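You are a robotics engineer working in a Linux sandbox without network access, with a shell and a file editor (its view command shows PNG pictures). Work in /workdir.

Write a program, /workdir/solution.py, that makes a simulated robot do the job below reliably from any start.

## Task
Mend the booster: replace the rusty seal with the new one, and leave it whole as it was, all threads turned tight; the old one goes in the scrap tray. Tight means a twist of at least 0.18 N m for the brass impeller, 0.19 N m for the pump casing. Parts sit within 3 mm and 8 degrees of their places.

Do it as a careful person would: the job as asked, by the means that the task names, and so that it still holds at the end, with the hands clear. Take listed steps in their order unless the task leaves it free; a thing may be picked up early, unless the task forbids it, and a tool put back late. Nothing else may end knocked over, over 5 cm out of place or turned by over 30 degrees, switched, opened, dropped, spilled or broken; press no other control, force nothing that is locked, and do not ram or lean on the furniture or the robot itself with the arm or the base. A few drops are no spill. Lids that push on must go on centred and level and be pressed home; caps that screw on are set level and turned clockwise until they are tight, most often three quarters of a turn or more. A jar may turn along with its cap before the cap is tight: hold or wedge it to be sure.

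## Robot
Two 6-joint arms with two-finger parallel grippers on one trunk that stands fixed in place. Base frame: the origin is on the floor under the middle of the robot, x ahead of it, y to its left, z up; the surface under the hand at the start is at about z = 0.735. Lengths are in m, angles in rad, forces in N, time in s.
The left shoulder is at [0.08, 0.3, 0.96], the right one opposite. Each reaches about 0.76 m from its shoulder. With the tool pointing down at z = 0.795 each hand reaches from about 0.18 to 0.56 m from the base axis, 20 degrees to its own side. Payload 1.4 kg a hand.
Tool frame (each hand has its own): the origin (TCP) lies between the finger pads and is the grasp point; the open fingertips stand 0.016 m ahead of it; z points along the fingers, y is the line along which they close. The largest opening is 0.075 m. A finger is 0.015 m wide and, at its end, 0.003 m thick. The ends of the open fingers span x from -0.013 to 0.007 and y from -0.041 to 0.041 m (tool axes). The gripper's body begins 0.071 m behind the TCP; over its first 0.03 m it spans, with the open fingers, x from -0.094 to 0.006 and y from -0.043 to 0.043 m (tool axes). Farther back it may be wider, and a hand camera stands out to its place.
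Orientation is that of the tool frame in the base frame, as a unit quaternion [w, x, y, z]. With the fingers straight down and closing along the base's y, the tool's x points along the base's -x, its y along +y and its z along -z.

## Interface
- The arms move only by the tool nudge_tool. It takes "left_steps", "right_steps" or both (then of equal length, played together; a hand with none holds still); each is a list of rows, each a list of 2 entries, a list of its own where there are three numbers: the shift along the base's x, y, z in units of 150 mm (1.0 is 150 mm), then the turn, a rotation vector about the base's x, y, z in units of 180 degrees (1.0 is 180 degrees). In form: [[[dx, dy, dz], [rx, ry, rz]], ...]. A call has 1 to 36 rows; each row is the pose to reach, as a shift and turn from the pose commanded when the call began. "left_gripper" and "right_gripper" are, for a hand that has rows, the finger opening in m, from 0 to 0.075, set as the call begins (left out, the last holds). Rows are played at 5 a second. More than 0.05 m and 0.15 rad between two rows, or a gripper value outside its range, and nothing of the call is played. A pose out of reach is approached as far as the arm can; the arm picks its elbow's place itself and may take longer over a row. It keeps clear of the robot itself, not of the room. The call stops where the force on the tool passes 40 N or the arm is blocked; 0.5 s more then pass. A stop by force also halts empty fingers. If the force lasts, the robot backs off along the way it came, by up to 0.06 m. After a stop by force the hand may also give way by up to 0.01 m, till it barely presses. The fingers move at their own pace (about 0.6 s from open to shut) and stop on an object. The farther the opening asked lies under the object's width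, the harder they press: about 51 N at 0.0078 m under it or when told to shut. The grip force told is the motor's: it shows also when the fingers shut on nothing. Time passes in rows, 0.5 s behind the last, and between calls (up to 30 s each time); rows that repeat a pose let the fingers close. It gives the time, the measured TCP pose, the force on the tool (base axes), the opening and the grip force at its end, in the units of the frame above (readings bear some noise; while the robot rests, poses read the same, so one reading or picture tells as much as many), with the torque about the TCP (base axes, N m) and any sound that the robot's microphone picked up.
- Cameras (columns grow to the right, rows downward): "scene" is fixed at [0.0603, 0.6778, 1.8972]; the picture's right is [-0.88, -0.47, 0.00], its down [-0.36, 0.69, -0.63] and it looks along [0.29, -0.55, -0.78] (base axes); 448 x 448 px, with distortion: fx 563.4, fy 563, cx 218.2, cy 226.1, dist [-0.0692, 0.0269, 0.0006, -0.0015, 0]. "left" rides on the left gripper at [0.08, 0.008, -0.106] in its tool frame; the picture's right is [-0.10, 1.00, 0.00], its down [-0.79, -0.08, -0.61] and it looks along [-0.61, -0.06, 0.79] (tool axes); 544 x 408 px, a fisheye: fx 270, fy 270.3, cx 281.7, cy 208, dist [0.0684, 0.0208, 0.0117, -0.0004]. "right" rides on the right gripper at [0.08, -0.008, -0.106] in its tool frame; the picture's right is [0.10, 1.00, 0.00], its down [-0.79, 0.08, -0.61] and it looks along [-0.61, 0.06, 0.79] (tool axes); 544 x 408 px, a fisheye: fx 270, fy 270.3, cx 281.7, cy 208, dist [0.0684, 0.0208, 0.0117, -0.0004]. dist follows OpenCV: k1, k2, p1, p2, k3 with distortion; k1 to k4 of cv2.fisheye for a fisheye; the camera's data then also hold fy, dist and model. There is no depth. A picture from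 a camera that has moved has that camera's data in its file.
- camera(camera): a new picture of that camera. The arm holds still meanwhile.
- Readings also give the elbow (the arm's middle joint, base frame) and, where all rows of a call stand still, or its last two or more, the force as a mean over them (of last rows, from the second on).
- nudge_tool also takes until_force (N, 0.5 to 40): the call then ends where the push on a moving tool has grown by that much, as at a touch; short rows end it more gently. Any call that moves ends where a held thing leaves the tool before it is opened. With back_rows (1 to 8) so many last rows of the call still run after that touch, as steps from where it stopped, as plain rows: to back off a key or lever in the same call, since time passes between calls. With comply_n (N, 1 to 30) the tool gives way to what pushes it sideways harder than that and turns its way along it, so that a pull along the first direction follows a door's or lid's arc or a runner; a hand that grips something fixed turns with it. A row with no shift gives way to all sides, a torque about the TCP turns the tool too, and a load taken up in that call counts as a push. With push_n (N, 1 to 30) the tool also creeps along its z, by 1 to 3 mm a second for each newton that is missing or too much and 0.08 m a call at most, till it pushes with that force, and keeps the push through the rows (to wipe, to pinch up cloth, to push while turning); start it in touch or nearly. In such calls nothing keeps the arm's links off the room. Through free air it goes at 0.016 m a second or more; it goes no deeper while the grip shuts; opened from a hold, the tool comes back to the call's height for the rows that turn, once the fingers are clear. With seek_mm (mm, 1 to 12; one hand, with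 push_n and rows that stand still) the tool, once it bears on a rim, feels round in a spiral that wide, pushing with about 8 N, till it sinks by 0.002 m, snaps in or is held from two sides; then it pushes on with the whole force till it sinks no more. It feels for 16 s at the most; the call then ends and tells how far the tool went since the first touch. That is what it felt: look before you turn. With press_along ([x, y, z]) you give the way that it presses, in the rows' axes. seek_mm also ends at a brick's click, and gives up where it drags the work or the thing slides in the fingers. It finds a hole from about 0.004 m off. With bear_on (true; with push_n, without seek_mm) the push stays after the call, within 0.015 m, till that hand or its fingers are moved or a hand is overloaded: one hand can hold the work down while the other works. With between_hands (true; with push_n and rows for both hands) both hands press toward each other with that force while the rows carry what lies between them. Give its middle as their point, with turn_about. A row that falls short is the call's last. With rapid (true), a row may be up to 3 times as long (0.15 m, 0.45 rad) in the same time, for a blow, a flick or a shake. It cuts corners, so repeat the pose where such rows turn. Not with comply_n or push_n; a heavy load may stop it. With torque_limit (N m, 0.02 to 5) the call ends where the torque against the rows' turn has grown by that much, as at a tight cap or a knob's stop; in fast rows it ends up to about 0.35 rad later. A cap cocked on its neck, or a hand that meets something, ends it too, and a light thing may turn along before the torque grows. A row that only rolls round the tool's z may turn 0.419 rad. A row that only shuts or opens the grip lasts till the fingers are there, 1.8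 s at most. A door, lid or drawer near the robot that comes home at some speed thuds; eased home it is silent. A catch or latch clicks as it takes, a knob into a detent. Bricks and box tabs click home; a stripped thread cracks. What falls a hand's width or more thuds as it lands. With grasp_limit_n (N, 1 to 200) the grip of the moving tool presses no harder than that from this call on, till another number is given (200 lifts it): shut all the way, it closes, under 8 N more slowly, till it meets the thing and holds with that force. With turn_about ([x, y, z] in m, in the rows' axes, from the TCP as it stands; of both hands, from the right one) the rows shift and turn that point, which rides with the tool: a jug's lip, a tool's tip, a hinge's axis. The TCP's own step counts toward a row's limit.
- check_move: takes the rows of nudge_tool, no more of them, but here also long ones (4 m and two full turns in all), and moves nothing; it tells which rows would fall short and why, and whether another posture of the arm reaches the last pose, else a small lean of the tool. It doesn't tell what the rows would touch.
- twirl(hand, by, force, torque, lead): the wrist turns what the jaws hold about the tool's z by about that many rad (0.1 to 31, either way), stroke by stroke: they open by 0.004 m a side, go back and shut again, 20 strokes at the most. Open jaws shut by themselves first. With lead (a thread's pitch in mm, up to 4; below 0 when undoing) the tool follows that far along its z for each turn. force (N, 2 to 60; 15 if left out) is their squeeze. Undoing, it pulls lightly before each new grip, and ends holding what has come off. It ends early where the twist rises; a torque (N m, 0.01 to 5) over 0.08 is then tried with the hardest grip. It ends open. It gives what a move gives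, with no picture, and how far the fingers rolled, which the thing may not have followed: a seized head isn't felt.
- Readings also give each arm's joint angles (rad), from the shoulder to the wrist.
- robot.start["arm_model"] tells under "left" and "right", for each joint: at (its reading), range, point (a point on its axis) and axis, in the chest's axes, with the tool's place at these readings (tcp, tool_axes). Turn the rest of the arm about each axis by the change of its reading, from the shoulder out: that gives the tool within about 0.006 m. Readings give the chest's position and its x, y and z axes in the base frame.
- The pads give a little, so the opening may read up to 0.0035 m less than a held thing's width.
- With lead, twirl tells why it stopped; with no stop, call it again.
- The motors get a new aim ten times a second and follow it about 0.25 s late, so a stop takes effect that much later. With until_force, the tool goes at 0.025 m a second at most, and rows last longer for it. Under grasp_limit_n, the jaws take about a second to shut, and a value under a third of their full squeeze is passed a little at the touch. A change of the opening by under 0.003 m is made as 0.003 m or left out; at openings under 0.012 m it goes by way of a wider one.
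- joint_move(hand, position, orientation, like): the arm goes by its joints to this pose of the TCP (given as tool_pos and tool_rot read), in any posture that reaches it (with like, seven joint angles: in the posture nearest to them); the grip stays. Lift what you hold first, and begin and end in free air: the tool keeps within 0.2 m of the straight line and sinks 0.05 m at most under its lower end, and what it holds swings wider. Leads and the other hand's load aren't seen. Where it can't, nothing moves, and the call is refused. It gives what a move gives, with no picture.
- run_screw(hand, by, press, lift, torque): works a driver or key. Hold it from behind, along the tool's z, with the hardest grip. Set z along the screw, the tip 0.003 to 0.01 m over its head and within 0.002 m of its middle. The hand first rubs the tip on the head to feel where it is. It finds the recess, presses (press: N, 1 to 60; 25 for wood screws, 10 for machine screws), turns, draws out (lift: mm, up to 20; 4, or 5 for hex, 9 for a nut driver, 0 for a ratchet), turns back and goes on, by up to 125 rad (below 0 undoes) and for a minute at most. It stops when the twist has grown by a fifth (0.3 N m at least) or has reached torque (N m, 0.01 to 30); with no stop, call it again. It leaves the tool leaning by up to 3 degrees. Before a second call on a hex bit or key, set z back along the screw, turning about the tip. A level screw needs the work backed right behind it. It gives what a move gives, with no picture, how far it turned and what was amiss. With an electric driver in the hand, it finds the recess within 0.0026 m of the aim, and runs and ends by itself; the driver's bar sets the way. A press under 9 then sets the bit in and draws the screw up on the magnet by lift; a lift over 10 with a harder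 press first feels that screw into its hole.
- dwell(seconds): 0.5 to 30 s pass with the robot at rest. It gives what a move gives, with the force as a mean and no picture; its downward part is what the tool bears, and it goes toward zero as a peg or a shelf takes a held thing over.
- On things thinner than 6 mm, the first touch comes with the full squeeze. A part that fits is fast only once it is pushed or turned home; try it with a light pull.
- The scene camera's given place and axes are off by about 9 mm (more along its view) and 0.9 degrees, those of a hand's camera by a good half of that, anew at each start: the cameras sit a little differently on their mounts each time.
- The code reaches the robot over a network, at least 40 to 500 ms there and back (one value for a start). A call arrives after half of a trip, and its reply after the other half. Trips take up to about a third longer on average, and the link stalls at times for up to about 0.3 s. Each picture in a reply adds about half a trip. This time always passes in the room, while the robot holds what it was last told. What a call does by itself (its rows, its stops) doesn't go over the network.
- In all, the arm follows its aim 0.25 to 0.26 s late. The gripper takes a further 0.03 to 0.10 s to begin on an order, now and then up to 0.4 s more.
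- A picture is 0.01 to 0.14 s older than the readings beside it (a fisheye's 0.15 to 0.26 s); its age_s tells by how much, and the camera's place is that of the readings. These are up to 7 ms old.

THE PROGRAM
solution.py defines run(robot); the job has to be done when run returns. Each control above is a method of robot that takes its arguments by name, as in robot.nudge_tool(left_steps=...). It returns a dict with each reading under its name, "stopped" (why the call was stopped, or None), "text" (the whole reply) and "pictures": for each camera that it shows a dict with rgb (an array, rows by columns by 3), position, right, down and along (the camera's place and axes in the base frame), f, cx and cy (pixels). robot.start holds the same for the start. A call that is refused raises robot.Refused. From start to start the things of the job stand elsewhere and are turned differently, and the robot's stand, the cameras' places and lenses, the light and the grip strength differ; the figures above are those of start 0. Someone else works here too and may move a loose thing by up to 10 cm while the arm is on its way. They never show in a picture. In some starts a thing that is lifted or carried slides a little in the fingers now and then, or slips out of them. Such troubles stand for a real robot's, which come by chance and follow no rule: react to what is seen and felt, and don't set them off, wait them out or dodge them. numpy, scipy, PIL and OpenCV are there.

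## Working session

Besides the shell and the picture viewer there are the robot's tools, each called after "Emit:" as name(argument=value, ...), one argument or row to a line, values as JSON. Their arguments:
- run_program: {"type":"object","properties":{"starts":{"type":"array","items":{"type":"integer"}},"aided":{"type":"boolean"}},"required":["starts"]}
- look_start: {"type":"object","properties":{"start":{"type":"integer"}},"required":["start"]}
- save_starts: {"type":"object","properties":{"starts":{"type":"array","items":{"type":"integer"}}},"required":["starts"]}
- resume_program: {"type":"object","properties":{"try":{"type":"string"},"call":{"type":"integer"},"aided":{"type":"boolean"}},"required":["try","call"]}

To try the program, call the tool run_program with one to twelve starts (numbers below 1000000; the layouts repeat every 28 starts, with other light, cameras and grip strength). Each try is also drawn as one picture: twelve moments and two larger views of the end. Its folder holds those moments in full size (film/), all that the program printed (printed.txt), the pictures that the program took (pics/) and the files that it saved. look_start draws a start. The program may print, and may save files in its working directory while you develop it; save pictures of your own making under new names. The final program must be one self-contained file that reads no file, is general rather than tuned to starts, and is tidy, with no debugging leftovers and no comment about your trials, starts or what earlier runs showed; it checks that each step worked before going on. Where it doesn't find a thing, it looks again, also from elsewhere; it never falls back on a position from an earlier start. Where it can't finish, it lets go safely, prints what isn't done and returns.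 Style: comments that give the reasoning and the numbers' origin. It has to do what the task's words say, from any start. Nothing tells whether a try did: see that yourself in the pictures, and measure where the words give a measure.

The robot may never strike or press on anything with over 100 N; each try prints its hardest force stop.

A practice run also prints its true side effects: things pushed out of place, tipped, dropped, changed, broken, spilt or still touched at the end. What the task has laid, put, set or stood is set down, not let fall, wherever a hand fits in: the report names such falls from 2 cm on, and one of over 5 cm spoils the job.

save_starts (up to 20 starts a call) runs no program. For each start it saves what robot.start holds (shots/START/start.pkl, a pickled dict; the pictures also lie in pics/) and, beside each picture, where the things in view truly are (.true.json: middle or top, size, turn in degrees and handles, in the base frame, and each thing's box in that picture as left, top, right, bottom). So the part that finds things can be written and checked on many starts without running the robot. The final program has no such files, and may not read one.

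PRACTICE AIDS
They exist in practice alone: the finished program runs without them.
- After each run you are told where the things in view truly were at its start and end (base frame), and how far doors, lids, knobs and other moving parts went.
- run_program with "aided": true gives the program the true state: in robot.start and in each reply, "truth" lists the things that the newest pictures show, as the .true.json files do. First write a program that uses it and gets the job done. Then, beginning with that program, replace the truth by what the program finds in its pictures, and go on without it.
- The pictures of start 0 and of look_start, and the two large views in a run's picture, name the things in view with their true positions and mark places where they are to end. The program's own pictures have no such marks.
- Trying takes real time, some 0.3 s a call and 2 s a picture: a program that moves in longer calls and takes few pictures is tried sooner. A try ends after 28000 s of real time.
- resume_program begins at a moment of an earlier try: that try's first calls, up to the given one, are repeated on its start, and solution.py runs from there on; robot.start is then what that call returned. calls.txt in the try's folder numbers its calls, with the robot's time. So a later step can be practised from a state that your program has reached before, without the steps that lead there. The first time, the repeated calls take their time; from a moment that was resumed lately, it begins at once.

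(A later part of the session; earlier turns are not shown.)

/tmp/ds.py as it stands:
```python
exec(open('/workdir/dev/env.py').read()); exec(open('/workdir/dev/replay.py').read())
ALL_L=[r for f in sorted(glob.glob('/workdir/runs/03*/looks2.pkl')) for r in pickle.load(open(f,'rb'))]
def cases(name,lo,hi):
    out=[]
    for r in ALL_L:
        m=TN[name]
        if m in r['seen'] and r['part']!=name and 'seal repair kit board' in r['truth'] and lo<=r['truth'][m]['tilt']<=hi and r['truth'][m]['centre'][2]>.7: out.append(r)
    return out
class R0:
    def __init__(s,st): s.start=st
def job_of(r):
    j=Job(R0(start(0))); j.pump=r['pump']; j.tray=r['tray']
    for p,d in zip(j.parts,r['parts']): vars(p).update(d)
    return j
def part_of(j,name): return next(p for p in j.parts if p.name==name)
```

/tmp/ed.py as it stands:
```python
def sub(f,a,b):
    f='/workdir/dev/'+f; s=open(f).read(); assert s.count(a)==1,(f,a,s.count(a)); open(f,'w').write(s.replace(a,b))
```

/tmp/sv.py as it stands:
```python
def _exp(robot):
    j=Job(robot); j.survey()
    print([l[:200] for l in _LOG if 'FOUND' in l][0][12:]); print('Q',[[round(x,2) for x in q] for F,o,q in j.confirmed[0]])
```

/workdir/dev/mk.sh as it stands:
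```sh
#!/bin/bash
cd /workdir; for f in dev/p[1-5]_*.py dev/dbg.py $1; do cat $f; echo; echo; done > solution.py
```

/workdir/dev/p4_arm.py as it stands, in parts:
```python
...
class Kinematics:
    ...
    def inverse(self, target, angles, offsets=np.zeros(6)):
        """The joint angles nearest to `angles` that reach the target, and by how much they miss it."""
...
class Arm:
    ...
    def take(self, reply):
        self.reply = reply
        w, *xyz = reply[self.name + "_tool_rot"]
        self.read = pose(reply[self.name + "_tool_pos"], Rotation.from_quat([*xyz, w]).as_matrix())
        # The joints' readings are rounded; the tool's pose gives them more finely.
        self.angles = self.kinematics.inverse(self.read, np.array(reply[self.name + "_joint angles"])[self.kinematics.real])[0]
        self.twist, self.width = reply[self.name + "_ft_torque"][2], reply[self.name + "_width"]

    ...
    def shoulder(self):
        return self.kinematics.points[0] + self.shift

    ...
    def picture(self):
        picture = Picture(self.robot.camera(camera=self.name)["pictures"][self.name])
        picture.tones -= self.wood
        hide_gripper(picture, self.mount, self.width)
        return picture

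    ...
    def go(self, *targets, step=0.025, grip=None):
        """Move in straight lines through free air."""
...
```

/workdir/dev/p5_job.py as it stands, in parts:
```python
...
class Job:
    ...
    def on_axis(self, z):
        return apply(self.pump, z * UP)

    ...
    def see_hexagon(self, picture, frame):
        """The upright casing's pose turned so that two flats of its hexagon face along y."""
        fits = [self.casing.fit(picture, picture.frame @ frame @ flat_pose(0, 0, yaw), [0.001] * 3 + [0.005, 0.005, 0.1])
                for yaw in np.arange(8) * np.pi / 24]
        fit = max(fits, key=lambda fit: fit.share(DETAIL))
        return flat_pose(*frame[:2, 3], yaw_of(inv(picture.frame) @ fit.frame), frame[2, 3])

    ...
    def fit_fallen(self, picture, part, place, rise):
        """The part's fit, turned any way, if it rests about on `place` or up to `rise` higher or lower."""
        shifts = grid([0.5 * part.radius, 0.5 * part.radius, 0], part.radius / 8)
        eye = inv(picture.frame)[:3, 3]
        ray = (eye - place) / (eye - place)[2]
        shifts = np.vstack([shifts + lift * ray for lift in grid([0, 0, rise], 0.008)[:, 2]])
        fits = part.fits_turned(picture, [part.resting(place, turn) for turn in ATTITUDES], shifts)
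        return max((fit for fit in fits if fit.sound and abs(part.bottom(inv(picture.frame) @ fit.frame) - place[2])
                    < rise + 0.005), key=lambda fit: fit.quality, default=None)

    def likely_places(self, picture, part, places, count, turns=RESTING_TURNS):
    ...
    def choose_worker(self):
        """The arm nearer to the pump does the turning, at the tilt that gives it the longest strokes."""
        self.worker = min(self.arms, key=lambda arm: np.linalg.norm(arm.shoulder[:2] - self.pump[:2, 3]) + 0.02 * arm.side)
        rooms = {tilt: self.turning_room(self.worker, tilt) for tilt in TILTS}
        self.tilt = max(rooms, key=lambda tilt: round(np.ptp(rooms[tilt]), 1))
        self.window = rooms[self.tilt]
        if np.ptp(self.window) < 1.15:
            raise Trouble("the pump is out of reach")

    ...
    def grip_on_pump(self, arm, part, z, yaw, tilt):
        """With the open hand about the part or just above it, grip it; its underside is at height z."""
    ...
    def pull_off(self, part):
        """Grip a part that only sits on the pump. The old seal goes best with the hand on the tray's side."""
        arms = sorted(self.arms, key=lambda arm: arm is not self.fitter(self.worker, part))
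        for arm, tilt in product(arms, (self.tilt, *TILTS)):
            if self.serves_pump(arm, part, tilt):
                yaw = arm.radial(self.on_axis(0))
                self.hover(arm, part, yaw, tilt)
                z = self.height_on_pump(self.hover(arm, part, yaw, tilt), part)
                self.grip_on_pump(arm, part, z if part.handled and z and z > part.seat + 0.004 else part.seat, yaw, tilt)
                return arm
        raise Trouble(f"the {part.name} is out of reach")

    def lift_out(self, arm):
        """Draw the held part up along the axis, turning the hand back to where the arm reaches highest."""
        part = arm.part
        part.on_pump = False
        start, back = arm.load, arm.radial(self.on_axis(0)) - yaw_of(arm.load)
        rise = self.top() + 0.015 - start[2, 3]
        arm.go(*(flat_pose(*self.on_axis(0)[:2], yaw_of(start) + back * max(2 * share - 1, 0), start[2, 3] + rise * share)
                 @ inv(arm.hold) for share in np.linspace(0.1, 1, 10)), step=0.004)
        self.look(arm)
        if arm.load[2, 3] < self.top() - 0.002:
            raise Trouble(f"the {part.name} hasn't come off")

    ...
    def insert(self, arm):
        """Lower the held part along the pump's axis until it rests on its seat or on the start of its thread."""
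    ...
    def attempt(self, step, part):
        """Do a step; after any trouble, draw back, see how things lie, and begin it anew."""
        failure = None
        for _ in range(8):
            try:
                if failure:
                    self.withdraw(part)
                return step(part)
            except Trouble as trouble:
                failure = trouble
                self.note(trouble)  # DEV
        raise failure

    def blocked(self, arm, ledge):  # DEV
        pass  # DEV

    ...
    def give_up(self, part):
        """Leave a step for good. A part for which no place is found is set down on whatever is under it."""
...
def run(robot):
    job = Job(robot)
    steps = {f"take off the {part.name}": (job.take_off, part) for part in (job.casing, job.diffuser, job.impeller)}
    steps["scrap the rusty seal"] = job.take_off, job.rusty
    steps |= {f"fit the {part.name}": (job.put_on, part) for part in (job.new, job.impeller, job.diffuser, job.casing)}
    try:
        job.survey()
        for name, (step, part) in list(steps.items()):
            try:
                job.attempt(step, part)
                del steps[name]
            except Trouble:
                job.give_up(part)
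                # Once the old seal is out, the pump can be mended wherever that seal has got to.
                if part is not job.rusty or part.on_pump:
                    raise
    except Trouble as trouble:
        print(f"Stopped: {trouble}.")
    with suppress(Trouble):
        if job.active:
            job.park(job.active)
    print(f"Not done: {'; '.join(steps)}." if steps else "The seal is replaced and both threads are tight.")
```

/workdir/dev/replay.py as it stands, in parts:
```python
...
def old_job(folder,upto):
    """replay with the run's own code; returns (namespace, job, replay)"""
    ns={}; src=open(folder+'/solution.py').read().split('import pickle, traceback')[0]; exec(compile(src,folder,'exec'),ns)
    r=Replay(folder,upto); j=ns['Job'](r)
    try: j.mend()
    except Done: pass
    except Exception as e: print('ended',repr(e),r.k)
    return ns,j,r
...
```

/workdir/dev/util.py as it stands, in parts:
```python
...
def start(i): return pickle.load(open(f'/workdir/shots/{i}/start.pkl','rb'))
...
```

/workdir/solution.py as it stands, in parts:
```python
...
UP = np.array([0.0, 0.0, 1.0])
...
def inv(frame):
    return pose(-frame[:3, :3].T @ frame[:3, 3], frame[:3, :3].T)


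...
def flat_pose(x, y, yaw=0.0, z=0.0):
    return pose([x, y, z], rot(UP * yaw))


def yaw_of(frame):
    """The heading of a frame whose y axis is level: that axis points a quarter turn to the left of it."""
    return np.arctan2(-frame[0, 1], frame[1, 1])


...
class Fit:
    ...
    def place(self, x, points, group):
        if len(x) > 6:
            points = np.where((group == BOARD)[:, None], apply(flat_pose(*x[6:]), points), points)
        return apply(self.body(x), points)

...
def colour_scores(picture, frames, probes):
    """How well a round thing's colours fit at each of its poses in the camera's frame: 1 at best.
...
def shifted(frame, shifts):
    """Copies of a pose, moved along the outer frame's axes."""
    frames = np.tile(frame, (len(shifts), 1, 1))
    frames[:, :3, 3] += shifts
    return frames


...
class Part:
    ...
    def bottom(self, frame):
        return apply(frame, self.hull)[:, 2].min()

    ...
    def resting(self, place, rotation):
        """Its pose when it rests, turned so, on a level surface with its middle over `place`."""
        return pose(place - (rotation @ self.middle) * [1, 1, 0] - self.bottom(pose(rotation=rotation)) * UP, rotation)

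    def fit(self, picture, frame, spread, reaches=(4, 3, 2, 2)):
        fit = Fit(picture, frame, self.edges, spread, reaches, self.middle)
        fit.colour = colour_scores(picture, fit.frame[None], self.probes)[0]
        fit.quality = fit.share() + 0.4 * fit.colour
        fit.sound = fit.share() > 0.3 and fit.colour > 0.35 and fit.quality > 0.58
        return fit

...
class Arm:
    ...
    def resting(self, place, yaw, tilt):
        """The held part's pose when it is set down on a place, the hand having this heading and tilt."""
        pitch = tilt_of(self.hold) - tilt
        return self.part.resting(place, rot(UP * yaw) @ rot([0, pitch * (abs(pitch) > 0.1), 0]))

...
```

```bash
cd /workdir; cat dev/p3_parts.py
```

```text
def casing_edges(eye):
    edges = Edges()
    add_rim(edges, eye, 0.0412, 0, LOW, BRIGHT, 1, OUTLINE)
    add_sides(edges, eye, 0.0412, 0.004, 0.038, BRIGHT, 1)
    add_rim(edges, eye, 0.0404, 0.0474, HIGH, BRIGHT, 1, OUTLINE, [(0.025, 0.05, 0.072), (0.034, 0.05, 0.059)])
    add_rim(edges, eye, 0.012, 0.0715, TOP, WARM, 1, HOLE)
    add_rim(edges, eye, 0.015, 0.0715, TOP, WARM, -1, HOLE)
    corners = 0.0235 * heading(np.arange(7) * np.pi / 3) + 0.071 * UP
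    for start, end in zip(corners, corners[1:]):
        out = unit((start + end) * [1, 1, 0])
        if ((eye - start) @ out < 0) == (eye[2] > 0.071) and clear_of(start[None], eye, [(0, 0, 0.041, 0, 0.047)])[0]:
            edges.line(start, end, 10, out + UP, BRIGHT, 1, DETAIL)
        elif eye[2] > 0.071:
            edges.line(start, end, 10, out, COLOUR, 1, DETAIL)
    return edges


def diffuser_edges(eye):
    edges = Edges()
    add_rim(edges, eye, 0.0305, 0, LOW, COLOUR, 1, OUTLINE)
    add_sides(edges, eye, 0.0305, 0.002, 0.038, COLOUR, 1)
    add_rim(edges, eye, 0.0305, 0.0393, HIGH, COLOUR, 1, OUTLINE, [(0.017, 0.039, 0.049)])
    add_rim(edges, eye, 0.012, 0.0478, TOP, BRIGHT, 1, HOLE)
    add_rim(edges, eye, 0.0275, 0, UNDER, BRIGHT, 1, HOLE)
    if unit(eye - 0.048 * UP)[2] > GRAZING:
        add_rim(edges, eye, 0.0305, 0.0387, NEAR, COLOUR, 1, DETAIL, weight=0.3)
    else:
        add_rim(edges, eye, 0.016, 0.048, HIGH, COLOUR, 1, OUTLINE, [(0.03, 0, 0.039)])
    return edges


def impeller_edges(eye):
    edges = Edges()
    add_rim(edges, eye, 0.026, 0, LOW if eye[2] > 0 else ALL, WARM, -1, OUTLINE, weight=2)
    add_rim(edges, eye, 0.00445, 0.0139, TOP, BRIGHT, 1, HOLE)
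    add_rim(edges, eye, 0.0088, 0.0139, TOP, BRIGHT, -1, DETAIL, weight=0.5)
    add_rim(edges, eye, 0.00445, 0, UNDER, BRIGHT, 1, HOLE)
    return edges


def new_seal_edges(eye):
    edges = Edges()
    add_rim(edges, eye, 0.013, 0, LOW, COLOUR, 1, OUTLINE)
    add_sides(edges, eye, 0.0128, 0, 0.02, COLOUR, 1)
    add_rim(edges, eye, 0.0128, 0.02, HIGH, COLOUR, 1, OUTLINE)
    # The blue bellows between its two flanges show from the side.
    if abs(unit(eye)[2]) < 0.58:
        add_rim(edges, eye, 0.0128, 0.015, NEAR, WARM, -1, DETAIL, weight=0.5)
        add_rim(edges, eye, 0.0128, 0.005, NEAR, WARM, 1, DETAIL, weight=0.5)
    if not 0 < eye[2] < 0.02:
        add_rim(edges, eye, 0.0128, np.clip(eye[2], 0, 0.02), NEAR, COLOUR, 1, DETAIL)
    add_rim(edges, eye, 0.0067, 0.02, TOP, BRIGHT, 1, HOLE)
    add_rim(edges, eye, 0.0067, 0, UNDER, BRIGHT, 1, HOLE)
    return edges


def rusty_seal_edges(eye):
    edges = Edges()
    add_rim(edges, eye, 0.0127, 0, LOW, COLOUR, 1, OUTLINE)
    add_sides(edges, eye, 0.0129, 0.002, 0.02, COLOUR, 1)
    add_rim(edges, eye, 0.0129, 0.0197, HIGH, COLOUR, 1, OUTLINE)
    add_rim(edges, eye, 0.0063, 0.0197, TOP, WARM, 1, HOLE)
    add_rim(edges, eye, 0.0063, 0, UNDER, COLOUR, 1, HOLE)
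    return edges


# ---------------------------------------------------------------- finding things by their colours

# Bounds on brightness, warmth and redness, each less that of the wood in the same light, and how soft they are.
DARK = (-9, -9, -9), (-0.65, 0.15, 0.1)
GREY = (-0.55, -0.62, -0.24), (9, -0.2, 0.0)
STEEL = (-1.6, -0.62, -0.24), (9, -0.12, 0.02)
COOL = (-9, -9, -9), (9, -0.3, 0.0)
BRASS = (-9, 0.33, -0.1), (9, 9, 0.48)
BLUISH = (-9, -9, -9), (-0.3, -0.62, 0.0)
DARKER = (-9, -9, -9), (-0.4, 0.3, 0.2)
MOTOR = (-9, -9, -9), (-0.3, -0.85, -0.33)
RUST = (-9, -0.1, 0.11), (-0.45, 0.5, 0.42)
RED = (-9, -0.1, 0.42), (9, 9, 9)
SOFTNESS = np.array([0.25, 0.15, 0.07])
MOTOR_PROBES = [(0.04, 0.772, NEAR, MOTOR, 1), (0.04, 0.805, NEAR, MOTOR, 1), (0.038, MOTOR_Z, SIDES, MOTOR, 1),
                (0.055, 0.754, NEAR, MOTOR, -1), (0.042, 0.84, NEAR, MOTOR, -1), (0.052, MOTOR_Z, SIDES, MOTOR, -1)]
TRAY_PROBES = [(0.02, 0.012, ALL, RED, 1), (0.04, 0.015, ALL, RED, 2), (0.072, 0.015, ALL, RED, -1)]
PROBE_ANGLES = {NEAR: np.linspace(-0.9, 0.9, 5), LOW: np.linspace(-0.9, 0.9, 5), SIDES: np.array([-1.45, 1.45])}


def colour_scores(picture, frames, probes):
    """How well a round thing's colours fit at each of its poses in the camera's frame: 1 at best.

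    A probe is (radius, height, arc, colour, weight); a negative weight says that the colour has ended there.
    DARKER is meant against the probe before it.
    """
    turn, shift = frames[:, :3, :3], frames[:, :3, 3]
    eye = -np.einsum("kji,kj->ki", turn, shift)
    score, total = np.zeros((2, len(frames)))
    tones = None
    for radius, z, arc, colour, weight in probes:
        rise = unit(eye - z * UP)[:, 2]
        facing = np.arctan2(eye[:, 1], eye[:, 0]) + np.pi * (arc == LOW) * (rise < 0)
        # An end face counts as far as it is turned to the eye.
        weight = weight * np.clip({TOP: rise, UNDER: -rise}.get(arc, 1) / 0.8, 0, 1)
        points = radius * heading(facing[:, None] + PROBE_ANGLES.get(arc, np.arange(8) * np.pi / 4)) + z * UP
        pixels = picture.project(np.einsum("kij,knj->kni", turn, points) + shift[:, None])
        tones = picture.sample(pixels, picture.tones) - (tones if colour is DARKER else 0)
        low, high = colour
        match = np.clip((np.minimum(tones - low, high - tones) / SOFTNESS).min(-1) + 0.5, 0, 1)
        seen = picture.shows(pixels)
        score += weight * (match * seen).sum(1) / np.maximum(seen.sum(1), 0.7 * seen.shape[1])
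        total += np.maximum(weight, 0)
    return score / total


def edge_scores(picture, frames, edges):
    """The share of a thing's edges that has a fitting contrast across it, for each of its poses."""
    points, tangents, across, channel, sign = (column[::2] for column in edges.arrays()[:5])
    pixels, ahead, beside = (picture.project(np.einsum("kij,nj->kni", frames[:, :3, :3], points + 2e-4 * way)
                                             + frames[:, None, :3, 3]) for way in (0, tangents, across))
    normals = unit(ahead - pixels)[..., ::-1] * [1, -1]
    normals *= 2 * np.sign(((beside - pixels) * normals).sum(-1))[..., None]
    rise = contrast(picture.sample(pixels + normals) - picture.sample(pixels - normals), channel, sign)
    return (np.clip(rise / 25, -0.3, 1) * picture.shows(pixels)).mean(1)


def shifted(frame, shifts):
    """Copies of a pose, moved along the outer frame's axes."""
    frames = np.tile(frame, (len(shifts), 1, 1))
    frames[:, :3, 3] += shifts
    return frames


def find_motor(picture, frame, places):
    """At which of these places in a frame the pump's blue motor stands, if at any."""
    scores = colour_scores(picture, frame @ shifted(np.eye(4), places), MOTOR_PROBES)
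    return places[scores >= 0.95 * scores.max()].mean(0) if scores.max() > 0.4 else None


class Part:
    """A loose part: its looks, how it is held, how it sits in the pump, and where it is.

    `profile` lists the corners (radius, height) of its hull. `seat` is the height of its underside in the pump, and
    `ledges` are those at which it can catch on the way there.
    """

    def __init__(self, name, edges, probes, profile, width, opening, squeeze, grip_height, seat, ledges=(),
                 turns=0, lead=0.0, reversible=False):
        self.name, self.edges, self.probes = name, edges, probes
        self.radius, self.height = np.max(profile, 0)
        self.hull = np.vstack([radius * heading(np.arange(16) * np.pi / 8) + z * UP for radius, z in profile])
        self.middle, self.reversible = UP * self.height / 2, reversible
        self.width, self.opening, self.squeeze, self.grip_height = width, opening, squeeze, grip_height
        self.seat, self.ledges, self.thread, self.lead = seat, ledges, 2 * np.pi * turns, lead / (2 * np.pi)
        # Its pose while it lies loose and has been seen; on the pump, the angle by which it is unscrewed.
        self.frame, self.on_pump, self.undone, self.handled = None, True, 0.0, False
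        # How well it fitted when it was last seen in the hand, and how often the hand has missed it since.
        self.quality, self.misses = np.inf, 0

    def level(self):
        """The height of its underside on the pump."""
        return self.seat + self.lead * np.clip(self.undone, 0, self.thread)

    def bottom(self, frame):
        return apply(frame, self.hull)[:, 2].min()

    def reverse(self, frame):
        return frame @ about(self.middle, [np.pi, 0, 0])

    def hold(self, tool, frame):
        """Its pose in the tool's frame, once the pads have centred it and squared it up."""
        hold = inv(tool) @ frame
        hold = self.reverse(hold) if self.reversible and hold[2, 2] > 0 else hold
        rotation = rot([0, np.arctan2(hold[0, 2], hold[2, 2]), 0])
        return pose(apply(hold, self.middle) * [1, 0, 1] - rotation @ self.middle, rotation)

    def lies_alike(self, one, other):
        along = one[:3, 2] @ other[:3, 2]
        return (np.linalg.norm(apply(one, self.middle) - apply(other, self.middle)) < 0.012
                and (abs(along) if self.reversible else along) > 0.95)

    def resting(self, place, rotation):
        """Its pose when it rests, turned so, on a level surface with its middle over `place`."""
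        return pose(place - (rotation @ self.middle) * [1, 1, 0] - self.bottom(pose(rotation=rotation)) * UP, rotation)

    def fit(self, picture, frame, spread, reaches=(4, 3, 2, 2)):
        fit = Fit(picture, frame, self.edges, spread, reaches, self.middle)
        fit.colour = colour_scores(picture, fit.frame[None], self.probes)[0]
        fit.quality = fit.share() + 0.4 * fit.colour
        fit.sound = fit.share() > 0.3 and fit.colour > 0.35 and fit.quality > 0.58
        return fit

    def find(self, picture, frames, spread, penalty=0.0):
        """The best fit that grows out of these poses in the camera's frame, or None if the part isn't there.

        The colours tell roughly where it may be; around each such place the edges pick the poses worth a fit.
        """
        penalty = np.broadcast_to(penalty, len(frames))
        colours = colour_scores(picture, frames, self.probes)
        middles = frames[:, :3, 3] + frames[:, :3, :3] @ self.middle
        best, most = None, 0.0
        for seed in best_apart(np.where(colours > 0.3, colours, -np.inf), middles, 0.025, 3):
            near = np.flatnonzero((np.linalg.norm(middles - middles[seed], axis=1) < 0.025)
                                  & (colours > 0.6 * colours[seed]))
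            near = near[np.argsort(-colours[near])[:2500]]
            scores = edge_scores(picture, frames[near], self.edges(inv(frames[seed])[:3, 3]))
            for k in near[best_apart(scores + 0.3 * colours[near] - penalty[near], middles[near], 0.0025, 5)]:
                fit = self.fit(picture, frames[k], spread)
                if fit.sound and fit.quality - penalty[k] > most:
                    best, most = fit, fit.quality - penalty[k]
        return best

    def fits_turned(self, picture, frames, shifts):
        """Fits from poses in the world that differ in their turn, each at the best of these shifts."""
        starts = []
        for frame in frames:
            tries = picture.frame @ shifted(frame, shifts)
            colours = colour_scores(picture, tries, self.probes)
            near = np.argsort(-colours)[:60]
            scores = colours[near] + edge_scores(picture, tries[near], self.edges(inv(tries[near[0]])[:3, 3]))
            starts.append((scores.max(), tries[near[scores.argmax()]]))
        # Poses 30 degrees apart leave the outline up to a quarter of the radius off.
        reach = np.clip(0.25 * self.radius * picture.focal[0] / np.linalg.norm(starts[0][1][:3, 3]), 4, 10)
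        return [self.fit(picture, start, [0.004] * 3 + [0.2] * 3, np.geomspace(reach, 2, 7))
                for _, start in sorted(starts, key=lambda start: -start[0])[:24]]


def make_parts():
    casing = Part("casing", casing_edges,
                  [(0.04, 0.008, NEAR, DARK, 1), (0.04, 0.03, NEAR, DARK, 1), (0.036, 0.05, ALL, DARK, 1),
                   (0.019, 0.071, ALL, DARK, 1), (0.0135, 0.0715, TOP, DARK, -0.7), (0.046, 0.025, SIDES, DARK, -1),
                   (0.045, -0.002, LOW, DARK, -0.5)],
                  [(0.041, 0), (0.041, 0.048), (0.0235, 0.072)], width=0.0395, opening=MAX_OPEN, squeeze=200,
                  grip_height=0.068, seat=0.840, ledges=(0.879,), turns=2, lead=0.003)
    diffuser = Part("diffuser", diffuser_edges,
                    [(0.0305, 0.006, NEAR, GREY, 0.5), (0.0305, 0.025, NEAR, GREY, 1), (0.026, 0.04, ALL, GREY, 1.5),
                     (0.036, 0.02, SIDES, GREY, -0.7), (0.034, -0.002, LOW, GREY, -0.7)],
                    [(0.0305, 0), (0.0305, 0.04), (0.016, 0.048)], width=0.0602, opening=MAX_OPEN, squeeze=30,
                    grip_height=0.033, seat=0.839, ledges=(0.871, 0.847))
    impeller = Part("impeller", impeller_edges,
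                    [(0.023, 0.002, NEAR, BRASS, 1), (0.016, 0.006, ALL, BRASS, 1), (0.022, 0.003, SIDES, BRASS, 1),
                     (0.03, 0, LOW, BRASS, -1), (0.031, 0.002, SIDES, BRASS, -0.5)],
                    [(0.026, 0), (0.025, 0.012), (0.009, 0.014)], width=0.0502, opening=0.07, squeeze=200,
                    grip_height=0.008, seat=0.859, ledges=(0.870,), turns=3, lead=0.00125)
    rusty = Part("rusty seal", rusty_seal_edges,
                 [(0.0127, 0.003, NEAR, RUST, 1), (0.013, 0.016, NEAR, RUST, 1), (0.0105, 0.02, ALL, RUST, 1),
                  (0.016, 0.008, SIDES, RUST, -0.5), (0.0155, -0.001, LOW, RUST, -0.5)],
                 [(0.013, 0), (0.013, 0.02)], width=0.0248, opening=0.04, squeeze=30, grip_height=0.018, seat=0.839,
                 reversible=True)
    new = Part("new seal", new_seal_edges,
               [(0.012, 0.009, NEAR, COOL, 0.3), (0.018, 0.009, SIDES, COOL, -0.1)]
               + [probe for z, end in ((0.02, TOP), (0, UNDER)) for probe in
                  ((0.01, z, end, BLUISH, -0.7), (0.01, z, end, RUST, -1), (0.01, z, end, STEEL, 0.7),
                   (0.003, z, end, DARKER, 1))],
               [(0.013, 0), (0.013, 0.02)], width=0.0248, opening=0.044, squeeze=30, grip_height=0.0175, seat=0.839,
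               ledges=(0.870, 0.858), reversible=True)
    return casing, diffuser, impeller, rusty, new
```

```bash
cd /workdir; cat /tmp/ed.py; cp /tmp/ed.py /tmp/edge.py /tmp/plan.py /tmp/ds.py /tmp/seq.py /tmp/sv.py dev/old/ 2>/dev/null
cat > dev/p0_head.py <<'EOF'
"""Replace a booster pump's seal.

The casing, the diffuser and the impeller come off and are set on the board, the rusty seal goes in the tray, the
new one takes its place, and the pump is put together again with both threads tight.

The arms' readings are centimetres off, so the hands' cameras guide all moves: the outlines of the board and the
pump tell where the hand truly is, and a held part's outline tells how it lies in the fingers. Each step is checked
by sight or by feel. After any trouble the hand draws back, looks where things are, and begins that step anew.
"""

EOF
cat > dev/final.sh <<'EOF'
#!/bin/bash
# the single file without the practice hooks
cd /workdir; python3 - <<'PY'
import re,glob
s=open('dev/p0_head.py').read()+'\n\n'.join(open(f).read() for f in sorted(glob.glob('dev/p[1-5]_*.py')))
s=re.sub(r'    def \w+\([^\n]*# DEV\n[^\n]*# DEV\n\n','',s)
s=''.join(l for l in s.splitlines(True) if '# DEV' not in l)
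open('solution.py','w').write(s)
compile(s,'solution.py','exec')
print(len(s.splitlines()),'lines; long:',[(i+1,len(l)) for i,l in enumerate(s.splitlines()) if len(l)>120])
PY
EOF
chmod +x dev/final.sh
python3 - <<'EOF'
import sys; sys.path.insert(0,'/tmp')
from ed import sub
sub('dev/p5_job.py','''            except Trouble:
                job.give_up(part)
                # Once the old seal is out, the pump can be mended wherever that seal has got to.
                if part is not job.rusty or part.on_pump:
                    raise
''','''            except Trouble as trouble:
                job.give_up(part)
                # Once the old seal is out, the pump can be mended wherever that seal has got to.
                if part is not job.rusty or part.on_pump:
                    raise
                print(f"Left out: {trouble}.")
''')
EOF
dev/final.sh; grep -n "DEV" solution.py
```

```text
def sub(f,a,b):
    f='/workdir/dev/'+f; s=open(f).read(); assert s.count(a)==1,(f,a,s.count(a)); open(f,'w').write(s.replace(a,b))
1909 lines; long: [(804, 127), (1216, 121), (1242, 121), (1377, 123), (1700, 121), (1710, 122)]Traceback (most recent call last):
  File "<stdin>", line 3, in <module>
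  File "/tmp/ed.py", line 2, in sub
    f='/workdir/dev/'+f; s=open(f).read(); assert s.count(a)==1,(f,a,s.count(a)); open(f,'w').write(s.replace(a,b))
                           ~~~~^^^
FileNotFoundError: [Errno 2] No such file or directory: '/workdir/dev/dev/p5_job.py'
```

```bash
cd /workdir; python3 - <<'EOF'
import sys; sys.path.insert(0,'/tmp')
from ed import sub
sub('p5_job.py','''            except Trouble:
                job.give_up(part)
                # Once the old seal is out, the pump can be mended wherever that seal has got to.
                if part is not job.rusty or part.on_pump:
                    raise
''','''            except Trouble as trouble:
                job.give_up(part)
                # Once the old seal is out, the pump can be mended wherever that seal has got to.
                if part is not job.rusty or part.on_pump:
                    raise
                print(f"Left out: {trouble}.")
''')
sub('p4_arm.py','''        self.angles = self.kinematics.inverse(self.read, np.array(reply[self.name + "_joint angles"])[self.kinematics.real])[0]
''','''        rounded = np.array(reply[self.name + "_joint angles"])[self.kinematics.real]
        self.angles = self.kinematics.inverse(self.read, rounded)[0]
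''')
sub('p5_job.py','''        fits = [self.casing.fit(picture, picture.frame @ frame @ flat_pose(0, 0, yaw), [0.001] * 3 + [0.005, 0.005, 0.1])
                for yaw in np.arange(8) * np.pi / 24]
''','''        spread = [0.001] * 3 + [0.005, 0.005, 0.1]
        fits = [self.casing.fit(picture, picture.frame @ frame @ flat_pose(0, 0, yaw), spread)
                for yaw in np.arange(8) * np.pi / 24]
''')
sub('p5_job.py','''        fit = self.fit_about''' if 0 else '''        return max((fit for fit in fits if fit.sound and abs(part.bottom(inv(picture.frame) @ fit.frame) - place[2])
                    < rise + 0.005), key=lambda fit: fit.quality, default=None)
''','''        return max((fit for fit in fits if fit.sound and abs(part.bottom(inv(picture.frame) @ fit.frame) - place[2])
                    < rise + 0.005), key=lambda fit: fit.quality, default=None)
''')
sub('p5_job.py','''        self.worker = min(self.arms, key=lambda arm: np.linalg.norm(arm.shoulder[:2] - self.pump[:2, 3]) + 0.02 * arm.side)
''','''        place = self.pump[:2, 3]
        self.worker = min(self.arms, key=lambda arm: np.linalg.norm(arm.shoulder[:2] - place) + 0.02 * arm.side)
''')
sub('p5_job.py','''                self.grip_on_pump(arm, part, z if part.handled and z and z > part.seat + 0.004 else part.seat, yaw, tilt)
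''','''                proud = part.handled and z and z > part.seat + 0.004
                self.grip_on_pump(arm, part, z if proud else part.seat, yaw, tilt)
''')
sub('p5_job.py','''        arm.go(*(flat_pose(*self.on_axis(0)[:2], yaw_of(start) + back * max(2 * share - 1, 0), start[2, 3] + rise * share)
                 @ inv(arm.hold) for share in np.linspace(0.1, 1, 10)), step=0.004)
''','''        way = [flat_pose(*self.on_axis(0)[:2], yaw_of(start) + back * max(2 * share - 1, 0), start[2, 3] + rise * share)
               for share in np.linspace(0.1, 1, 10)]
        arm.go(*(frame @ inv(arm.hold) for frame in way), step=0.004)
''')
EOF
dev/final.sh; sed -n 1243,1245p solution.py
```

```text
1915 lines; long: [(1244, 121)]
    def likely_places(self, picture, part, places, count, turns=RESTING_TURNS):
        scores = np.max([colour_scores(picture, picture.frame @ shifted(part.resting(0 * UP, turn), places), part.probes)
                         for turn in turns], 0)
```

```bash
cd /workdir; python3 - <<'EOF'
import sys; sys.path.insert(0,'/tmp')
from ed import sub
sub('p5_job.py','''        scores = np.max([colour_scores(picture, picture.frame @ shifted(part.resting(0 * UP, turn), places), part.probes)
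                         for turn in turns], 0)
''','''        frames = [picture.frame @ shifted(part.resting(0 * UP, turn), places) for turn in turns]
        scores = np.max([colour_scores(picture, each, part.probes) for each in frames], 0)
''')
EOF
dev/final.sh; cp solution.py dev/old/final_v1.py
```

```text
1915 lines; long: []
```

Emit:
run_program(
  starts=[100,101,102,103,104,105],
)

```text
start 100: the program ran to its end; ended at 1254 s after 594 calls; force stops 0; side effects: none; picture: runs/035_start100/film.png
truly, at the start (base frame, m): new seal middle [0.362, 0.213, 0.757], turned 86.0 degrees; pump casing middle [0.382, 0.05, 0.876], turned -90.0 degrees; scrap tray top [0.452, -0.205, 0.751], turned -90.0 degrees; scrap tray middle [0.452, -0.205, 0.759], turned -90.0 degrees; booster pump body middle [0.389, 0.05, 0.808], turned -90.0 degrees; seal repair kit board middle [0.382, 0.05, 0.757], turned -90.0 degrees; seal repair leaflet middle [0.759, 0.127, 0.868], turned -77.0 degrees
truly, at the end (base frame, m): pump casing middle [0.382, 0.05, 0.876], turned -66.0 degrees; rusty seal middle [0.456, -0.202, 0.761], turned -123.0 degrees; scrap tray top [0.452, -0.205, 0.751], turned -90.0 degrees; scrap tray middle [0.452, -0.205, 0.759], turned -90.0 degrees; booster pump body middle [0.389, 0.05, 0.808], turned -90.0 degrees; seal repair kit board middle [0.382, 0.05, 0.757], turned -90.0 degrees
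The seal is replaced and both threads are tight.

start 101: the program ran to its end; ended at 1240 s after 636 calls; force stops 0; side effects: none; picture: runs/035_start101/film.png
truly, at the start (base frame, m): new seal middle [0.374, 0.175, 0.757], turned 66.0 degrees; brass impeller middle [0.382, 0.05, 0.866], turned -90.0 degrees; pump casing middle [0.382, 0.05, 0.876], turned -90.0 degrees; scrap tray top [0.452, -0.205, 0.751], turned -90.0 degrees; scrap tray middle [0.452, -0.205, 0.759], turned -90.0 degrees; booster pump body middle [0.389, 0.05, 0.808], turned -90.0 degrees; seal repair kit board middle [0.382, 0.05, 0.757], turned -90.0 degrees; seal repair leaflet middle [0.712, 0.067, 0.868], turned -77.0 degrees
truly, at the end (base frame, m): brass impeller middle [0.382, 0.05, 0.866], turned -73.0 degrees; pump casing middle [0.382, 0.05, 0.876], turned -67.0 degrees; rusty seal middle [0.455, -0.203, 0.761], turned -124.0 degrees; scrap tray top [0.452, -0.205, 0.751], turned -90.0 degrees; scrap tray middle [0.452, -0.205, 0.759], turned -90.0 degrees; booster pump body middle [0.389, 0.05, 0.808], turned -90.0 degrees; seal repair kit board middle [0.382, 0.05, 0.757], turned -90.0 degrees
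The seal is replaced and both threads are tight.

start 102: the program ran to its end; ended at 1322 s after 604 calls; force stops 0; side effects: none; picture: runs/035_start102/film.png
truly, at the start (base frame, m): new seal middle [0.269, 0.076, 0.757], turned -30.0 degrees; brass impeller middle [0.382, 0.05, 0.866], turned -90.0 degrees; pump casing middle [0.382, 0.05, 0.876], turned -90.0 degrees; scrap tray top [0.452, -0.205, 0.751], turned -90.0 degrees; scrap tray middle [0.452, -0.205, 0.759], turned -90.0 degrees; booster pump body middle [0.389, 0.05, 0.808], turned -90.0 degrees; seal repair kit board middle [0.382, 0.05, 0.757], turned -90.0 degrees; seal repair leaflet middle [0.746, 0.02, 0.868], turned -91.0 degrees
truly, at the end (base frame, m): brass impeller middle [0.382, 0.05, 0.866], turned -83.0 degrees; pump casing middle [0.382, 0.05, 0.876], turned -69.0 degrees; rusty seal middle [0.458, -0.201, 0.761], turned -122.0 degrees; scrap tray top [0.452, -0.205, 0.751], turned -90.0 degrees; scrap tray middle [0.452, -0.205, 0.759], turned -90.0 degrees; booster pump body middle [0.389, 0.05, 0.808], turned -90.0 degrees; seal repair kit board middle [0.382, 0.05, 0.757], turned -90.0 degrees
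The seal is replaced and both threads are tight.

start 103: the program ran to its end; ended at 1320 s after 590 calls; force stops 0; side effects: none; picture: runs/035_start103/film.png
truly, at the start (base frame, m): new seal middle [0.44, 0.15, 0.757], turned -112.0 degrees; pump casing middle [0.432, -0.05, 0.876], turned -90.0 degrees; scrap tray top [0.502, -0.305, 0.751], turned -90.0 degrees; scrap tray middle [0.502, -0.305, 0.759], turned -90.0 degrees; booster pump body middle [0.439, -0.05, 0.808], turned -90.0 degrees; seal repair kit board middle [0.432, -0.05, 0.757], turned -90.0 degrees
truly, at the end (base frame, m): new seal middle [0.432, -0.05, 0.849], turned -133.0 degrees; white diffuser middle [0.433, -0.05, 0.863], turned -89.0 degrees; brass impeller middle [0.432, -0.05, 0.866], turned -74.0 degrees; pump casing middle [0.432, -0.05, 0.876], turned -57.0 degrees; rusty seal middle [0.505, -0.305, 0.761], turned -124.0 degrees; scrap tray top [0.502, -0.305, 0.751], turned -90.0 degrees; scrap tray middle [0.502, -0.305, 0.759], turned -90.0 degrees; booster pump body middle [0.439, -0.05, 0.808], turned -90.0 degrees; seal repair kit board middle [0.432, -0.05, 0.757], turned -90.0 degrees
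The seal is replaced and both threads are tight.

start 104: the program ran to its end; ended at 1246 s after 615 calls; force stops 0; side effects: none; picture: runs/035_start104/film.png
truly, at the start (base frame, m): new seal middle [0.291, 0.296, 0.757], turned 128.0 degrees; brass impeller middle [0.382, 0.05, 0.866], turned -90.0 degrees; pump casing middle [0.382, 0.05, 0.876], turned -90.0 degrees; scrap tray top [0.452, -0.205, 0.751], turned -90.0 degrees; scrap tray middle [0.452, -0.205, 0.759], turned -90.0 degrees; booster pump body middle [0.389, 0.05, 0.808], turned -90.0 degrees; seal repair kit board middle [0.382, 0.05, 0.757], turned -90.0 degrees; seal repair leaflet middle [0.671, 0.043, 0.868], turned -88.0 degrees
truly, at the end (base frame, m): brass impeller middle [0.382, 0.05, 0.866], turned -63.0 degrees; pump casing middle [0.382, 0.05, 0.876], turned -9.0 degrees; rusty seal middle [0.459, -0.199, 0.761], turned -123.0 degrees; scrap tray top [0.452, -0.205, 0.751], turned -90.0 degrees; scrap tray middle [0.452, -0.205, 0.759], turned -90.0 degrees; booster pump body middle [0.389, 0.05, 0.808], turned -90.0 degrees; seal repair kit board middle [0.382, 0.05, 0.757], turned -90.0 degrees
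The seal is replaced and both threads are tight.

start 105: the program ran to its end; ended at 1165 s after 589 calls; force stops 0; side effects: none; picture: runs/035_start105/film.png
truly, at the start (base frame, m): new seal middle [0.232, 0.133, 0.757], turned 78.0 degrees; pump casing middle [0.382, -0.05, 0.876], turned -90.0 degrees; scrap tray top [0.452, -0.305, 0.751], turned -90.0 degrees; scrap tray middle [0.452, -0.305, 0.759], turned -90.0 degrees; booster pump body middle [0.389, -0.05, 0.808], turned -90.0 degrees; seal repair kit board middle [0.382, -0.05, 0.757], turned -90.0 degrees
truly, at the end (base frame, m): new seal middle [0.382, -0.05, 0.849], turned 110.0 degrees; white diffuser middle [0.383, -0.05, 0.863], turned -78.0 degrees; brass impeller middle [0.382, -0.05, 0.866], turned -101.0 degrees; pump casing middle [0.382, -0.05, 0.876], turned -53.0 degrees; rusty seal middle [0.458, -0.305, 0.761], turned -128.0 degrees; scrap tray top [0.452, -0.305, 0.751], turned -90.0 degrees; scrap tray middle [0.452, -0.305, 0.759], turned -90.0 degrees; booster pump body middle [0.389, -0.05, 0.808], turned -90.0 degrees; seal repair kit board middle [0.382, -0.05, 0.757], turned -90.0 degrees
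The seal is replaced and both threads are tight.
```

View /workdir/runs/035_start104/film.png

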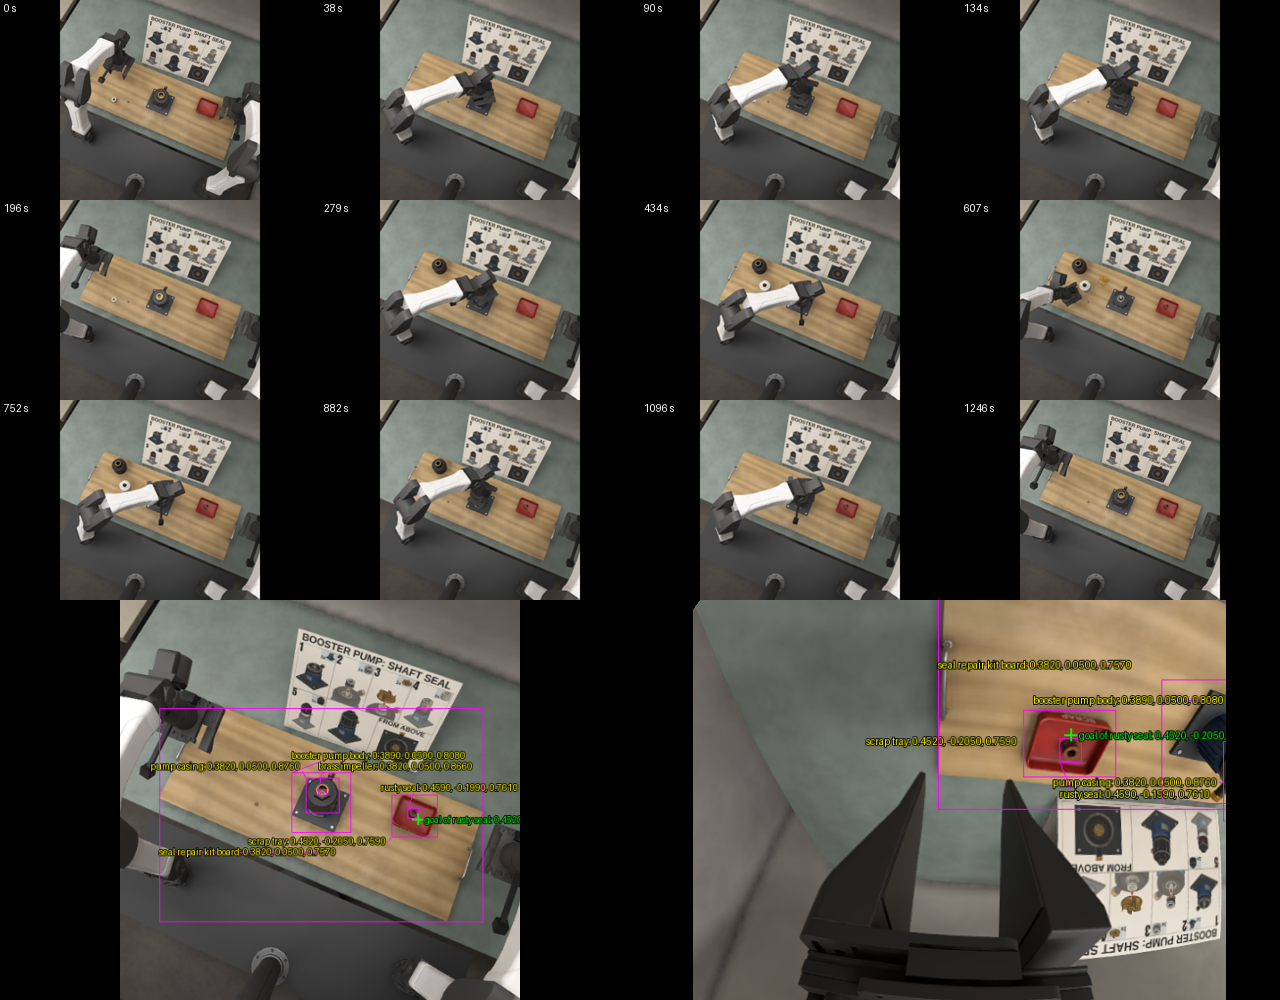

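```bash
cd /workdir; ls runs/035_start104 runs/035_start104/film; cat runs/035_start104/printed.txt; tail -5 runs/035_start104/calls.txt; grep -c . runs/035_start104/calls.txt
```

```text
runs/035_start104:
calls.txt
film
film.png
pics
printed.txt
solution.py

runs/035_start104/film:
00_0s.png
01_38s.png
02_90s.png
03_134s.png
04_196s.png
05_279s.png
06_434s.png
07_607s.png
08_752s.png
09_882s.png
10_1096s.png
11_1246s.png
The seal is replaced and both threads are tight.
611 1238.5 s nudge_tool
612 1240.4 s nudge_tool
613 1240.5 s camera
614 1241.8 s nudge_tool
615 1245.5 s nudge_tool
615
```

```bash
cd /workdir; for s in 30 9; do echo "#### $s"; awk '/DROP/{c++} c>=1' runs/034_start$s/log.txt | grep -E "DROP|TROUBLE|FOUND|plan_pick|loose|spot|grip |TRUTH" | cut -c1-170 | tail -42; done
```

```text
#### 30
  75  176.1         DROP casing [11.2 45.2 899.7] row 2 of 15
  77  178.2 TROUBLE the casing is dropped on purpose
  77  178.2 TRUTH casing [215.0 235.0 771.0] t180 y-83.0 | diffuser [0.0 0.0 863.0] t0 y-90.0 | new seal [-101.0 164.0 757.0] t0 y151.0
  87  201.2       FOUND casing [214.0 237.4 771.0] lean [180.0] [0.0] err [-1.0 2.4 -0.0] ttilt 180 tyaw -83.0 1.05 views 3
  87  201.2 TROUBLE no hand gets at the casing
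  87  201.2 TRUTH casing [215.0 235.0 771.0] t180 y-83.0 | diffuser [0.0 0.0 863.0] t0 y-90.0 | impeller [0.0 0.0 866.0] t0 y-90.0 | new seal [-101.0 164.0 757.0] t0 y151
  95  220.3       FOUND casing [214.5 237.3 771.0] lean [180.0] [0.0] err [-0.5 2.3 -0.0] ttilt 180 tyaw -83.0 1.02 views 2
  95  220.3 TROUBLE no hand gets at the casing
  95  220.3 TRUTH casing [215.0 235.0 771.0] t180 y-83.0 | diffuser [0.0 0.0 863.0] t0 y-90.0 | impeller [0.0 0.0 866.0] t0 y-90.0 | new seal [-101.0 164.0 757.0] t0 y151
 103  237.9       FOUND casing [214.2 237.3 771.0] lean [180.0] [0.0] err [-0.8 2.3 -0.0] ttilt 180 tyaw -83.0 1.02 views 2
 103  237.9 TROUBLE no hand gets at the casing
 103  237.9 TRUTH casing [215.0 235.0 771.0] t180 y-83.0 | diffuser [0.0 0.0 863.0] t0 y-90.0 | impeller [0.0 0.0 866.0] t0 y-90.0 | new seal [-101.0 164.0 757.0] t0 y151
 111  257.4       FOUND casing [213.9 237.2 771.0] lean [180.0] [0.0] err [-1.1 2.2 -0.0] ttilt 180 tyaw -83.0 1.02 views 2
 111  257.4 TROUBLE no hand gets at the casing
 111  257.4 TRUTH casing [215.0 235.0 771.0] t180 y-83.0 | diffuser [0.0 0.0 863.0] t0 y-90.0 | impeller [0.0 0.0 866.0] t0 y-90.0 | new seal [-101.0 164.0 757.0] t0 y151
 119  275.5       FOUND casing [214.3 237.5 771.0] lean [180.0] [0.0] err [-0.7 2.5 -0.0] ttilt 180 tyaw -83.0 1.03 views 2
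 119  275.5 TROUBLE no hand gets at the casing
 119  275.5 TRUTH casing [215.0 235.0 771.0] t180 y-83.0 | diffuser [0.0 0.0 863.0] t0 y-90.0 | impeller [0.0 0.0 866.0] t0 y-90.0 | new seal [-101.0 164.0 757.0] t0 y151
 127  294.1       FOUND casing [213.8 237.4 771.0] lean [180.0] [0.0] err [-1.2 2.4 -0.0] ttilt 180 tyaw -83.0 1.00 views 2
 127  294.1 TROUBLE no hand gets at the casing
 127  294.1 TRUTH casing [215.0 235.0 771.0] t180 y-83.0 | diffuser [0.0 0.0 863.0] t0 y-90.0 | impeller [0.0 0.0 866.0] t0 y-90.0 | new seal [-101.0 164.0 757.0] t0 y151
 135  311.6       FOUND casing [213.9 237.5 771.0] lean [180.0] [0.0] err [-1.1 2.5 -0.0] ttilt 180 tyaw -83.0 1.02 views 2
 135  311.6 TROUBLE no hand gets at the casing
 135  311.6 TRUTH casing [215.0 235.0 771.0] t180 y-83.0 | diffuser [0.0 0.0 863.0] t0 y-90.0 | impeller [0.0 0.0 866.0] t0 y-90.0 | new seal [-101.0 164.0 757.0] t0 y151
 140  324.0 TRUTH casing [215.0 235.0 771.0] t180 y-83.0 | diffuser [0.0 0.0 863.0] t0 y-90.0 | impeller [0.0 0.0 866.0] t0 y-90.0 | new seal [-101.0 164.0 757.0] t0 y151
#### 9
 872 1659.6       loose impeller [108.4 209.1 754.0] lean [180.0] [0.0] err [0.4 0.1 0.0] ttilt 180 tyaw -18.0 sh 0.50 c 0.63
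 874 1661.6       loose impeller [108.7 209.2 754.0] lean [180.0] [0.0] err [0.7 0.2 0.0] ttilt 180 tyaw -18.0 sh 0.59 c 0.93
 883 1677.8           grip True w 0.0502 pads-place [0.1 -0.7 0.1]
 884 1680.1 TROUBLE the impeller doesn't stay as it is gripped
 884 1680.1 TRUTH casing [21.0 300.0 783.0] t0 y42.0 | diffuser [103.0 71.0 771.0] t180 y-178.0 | impeller [101.0 210.0 762.0] t178 y-18.0 | rusty seal [74.0 -255.0 761.0
 887 1685.3   spot [100.0 200.0 772.6] [-123.7 -15.0]
 908 1723.8     FOUND impeller [108.2 214.4 754.0] lean [180.0] [0.0] err [0.2 3.4 0.0] ttilt 180 tyaw -167.0 0.98 views 3
 908 1723.8       plan_pick left [33.8 43.0]
 910 1730.5       loose impeller NONE 
 915 1739.2       FOUND impeller [108.5 212.1 754.0] lean [180.0] [0.0] err [0.5 1.1 0.0] ttilt 180 tyaw -167.0 0.93 views 2
 915 1739.2       plan_pick left [33.8 43.0]
 917 1745.1       loose impeller NONE 
 924 1759.7       FOUND impeller [108.2 211.5 754.0] lean [180.0] [0.0] err [0.2 0.5 0.0] ttilt 180 tyaw -167.0 0.93 views 3
 924 1759.7       plan_pick left [33.7 43.0]
 926 1766.3       loose impeller NONE 
 931 1774.8       FOUND impeller [108.2 212.1 754.0] lean [180.0] [0.0] err [0.2 1.1 0.0] ttilt 180 tyaw -167.0 0.92 views 2
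 931 1774.8       plan_pick left [45.0 43.0]
 933 1781.2       loose impeller NONE 
 938 1790.2       FOUND impeller [108.5 212.2 754.0] lean [180.0] [0.0] err [0.5 1.2 0.0] ttilt 180 tyaw -167.0 0.96 views 2
 938 1790.2       plan_pick left [45.0 43.0]
 940 1797.0       loose impeller NONE 
 945 1806.3       FOUND impeller [108.5 212.6 754.0] lean [180.0] [0.0] err [0.5 1.6 0.0] ttilt 180 tyaw -167.0 0.90 views 2
 945 1806.3       plan_pick left [33.8 43.0]
 947 1812.9       loose impeller NONE 
 947 1812.9 TROUBLE the impeller can't be gripped
 947 1812.9 TRUTH casing [21.0 300.0 783.0] t0 y42.0 | diffuser [103.0 71.0 771.0] t180 y-178.0 | impeller [108.0 211.0 754.0] t180 y-167.0 | rusty seal [74.0 -255.0 761.
 955 1824.3       FOUND impeller [108.5 213.4 754.0] lean [180.0] [0.0] err [0.5 2.4 0.0] ttilt 180 tyaw -167.0 0.93 views 2
 955 1824.3       plan_pick left [45.0 43.0]
 957 1830.7       loose impeller NONE 
 962 1839.7       FOUND impeller [108.6 212.7 754.0] lean [180.0] [0.0] err [0.6 1.7 0.0] ttilt 180 tyaw -167.0 0.95 views 2
 962 1839.7       plan_pick left [45.0 43.0]
 964 1847.1       loose impeller NONE 
 969 1856.3       FOUND impeller [108.5 212.3 754.0] lean [180.0] [0.0] err [0.5 1.3 0.0] ttilt 180 tyaw -167.0 0.89 views 2
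 969 1856.3       plan_pick left [11.2 27.0]
 971 1862.1       loose impeller [108.2 212.0 754.0] lean [180.0] [0.0] err [0.2 1.0 0.0] ttilt 180 tyaw -167.0 sh 0.50 c 1.00
 973 1864.1       loose impeller [108.4 212.1 754.0] lean [180.0] [0.0] err [0.4 1.1 0.0] ttilt 180 tyaw -167.0 sh 0.66 c 1.00
 980 1876.4           grip True w 0.051 pads-place [-0.0 0.5 -0.1]
 981 1878.5 TROUBLE the impeller doesn't stay as it is gripped
 981 1878.5 TRUTH casing [21.0 300.0 783.0] t0 y42.0 | diffuser [103.0 71.0 771.0] t180 y-178.0 | impeller [101.0 213.0 762.0] t179 y-167.0 | rusty seal [74.0 -255.0 761.
 984 1883.7   spot [100.0 200.0 769.3] [-123.7 -15.0]
1005 1917.9     FOUND impeller [105.2 212.0 754.0] lean [180.0] [0.0] err [0.2 2.0 0.0] ttilt 180 tyaw 59.0 0.92 views 2
1006 1923.3 TRUTH casing [21.0 300.0 783.0] t0 y42.0 | diffuser [103.0 71.0 771.0] t180 y-178.0 | impeller [105.0 210.0 754.0] t180 y59.0 | rusty seal [74.0 -255.0 761.0]
```

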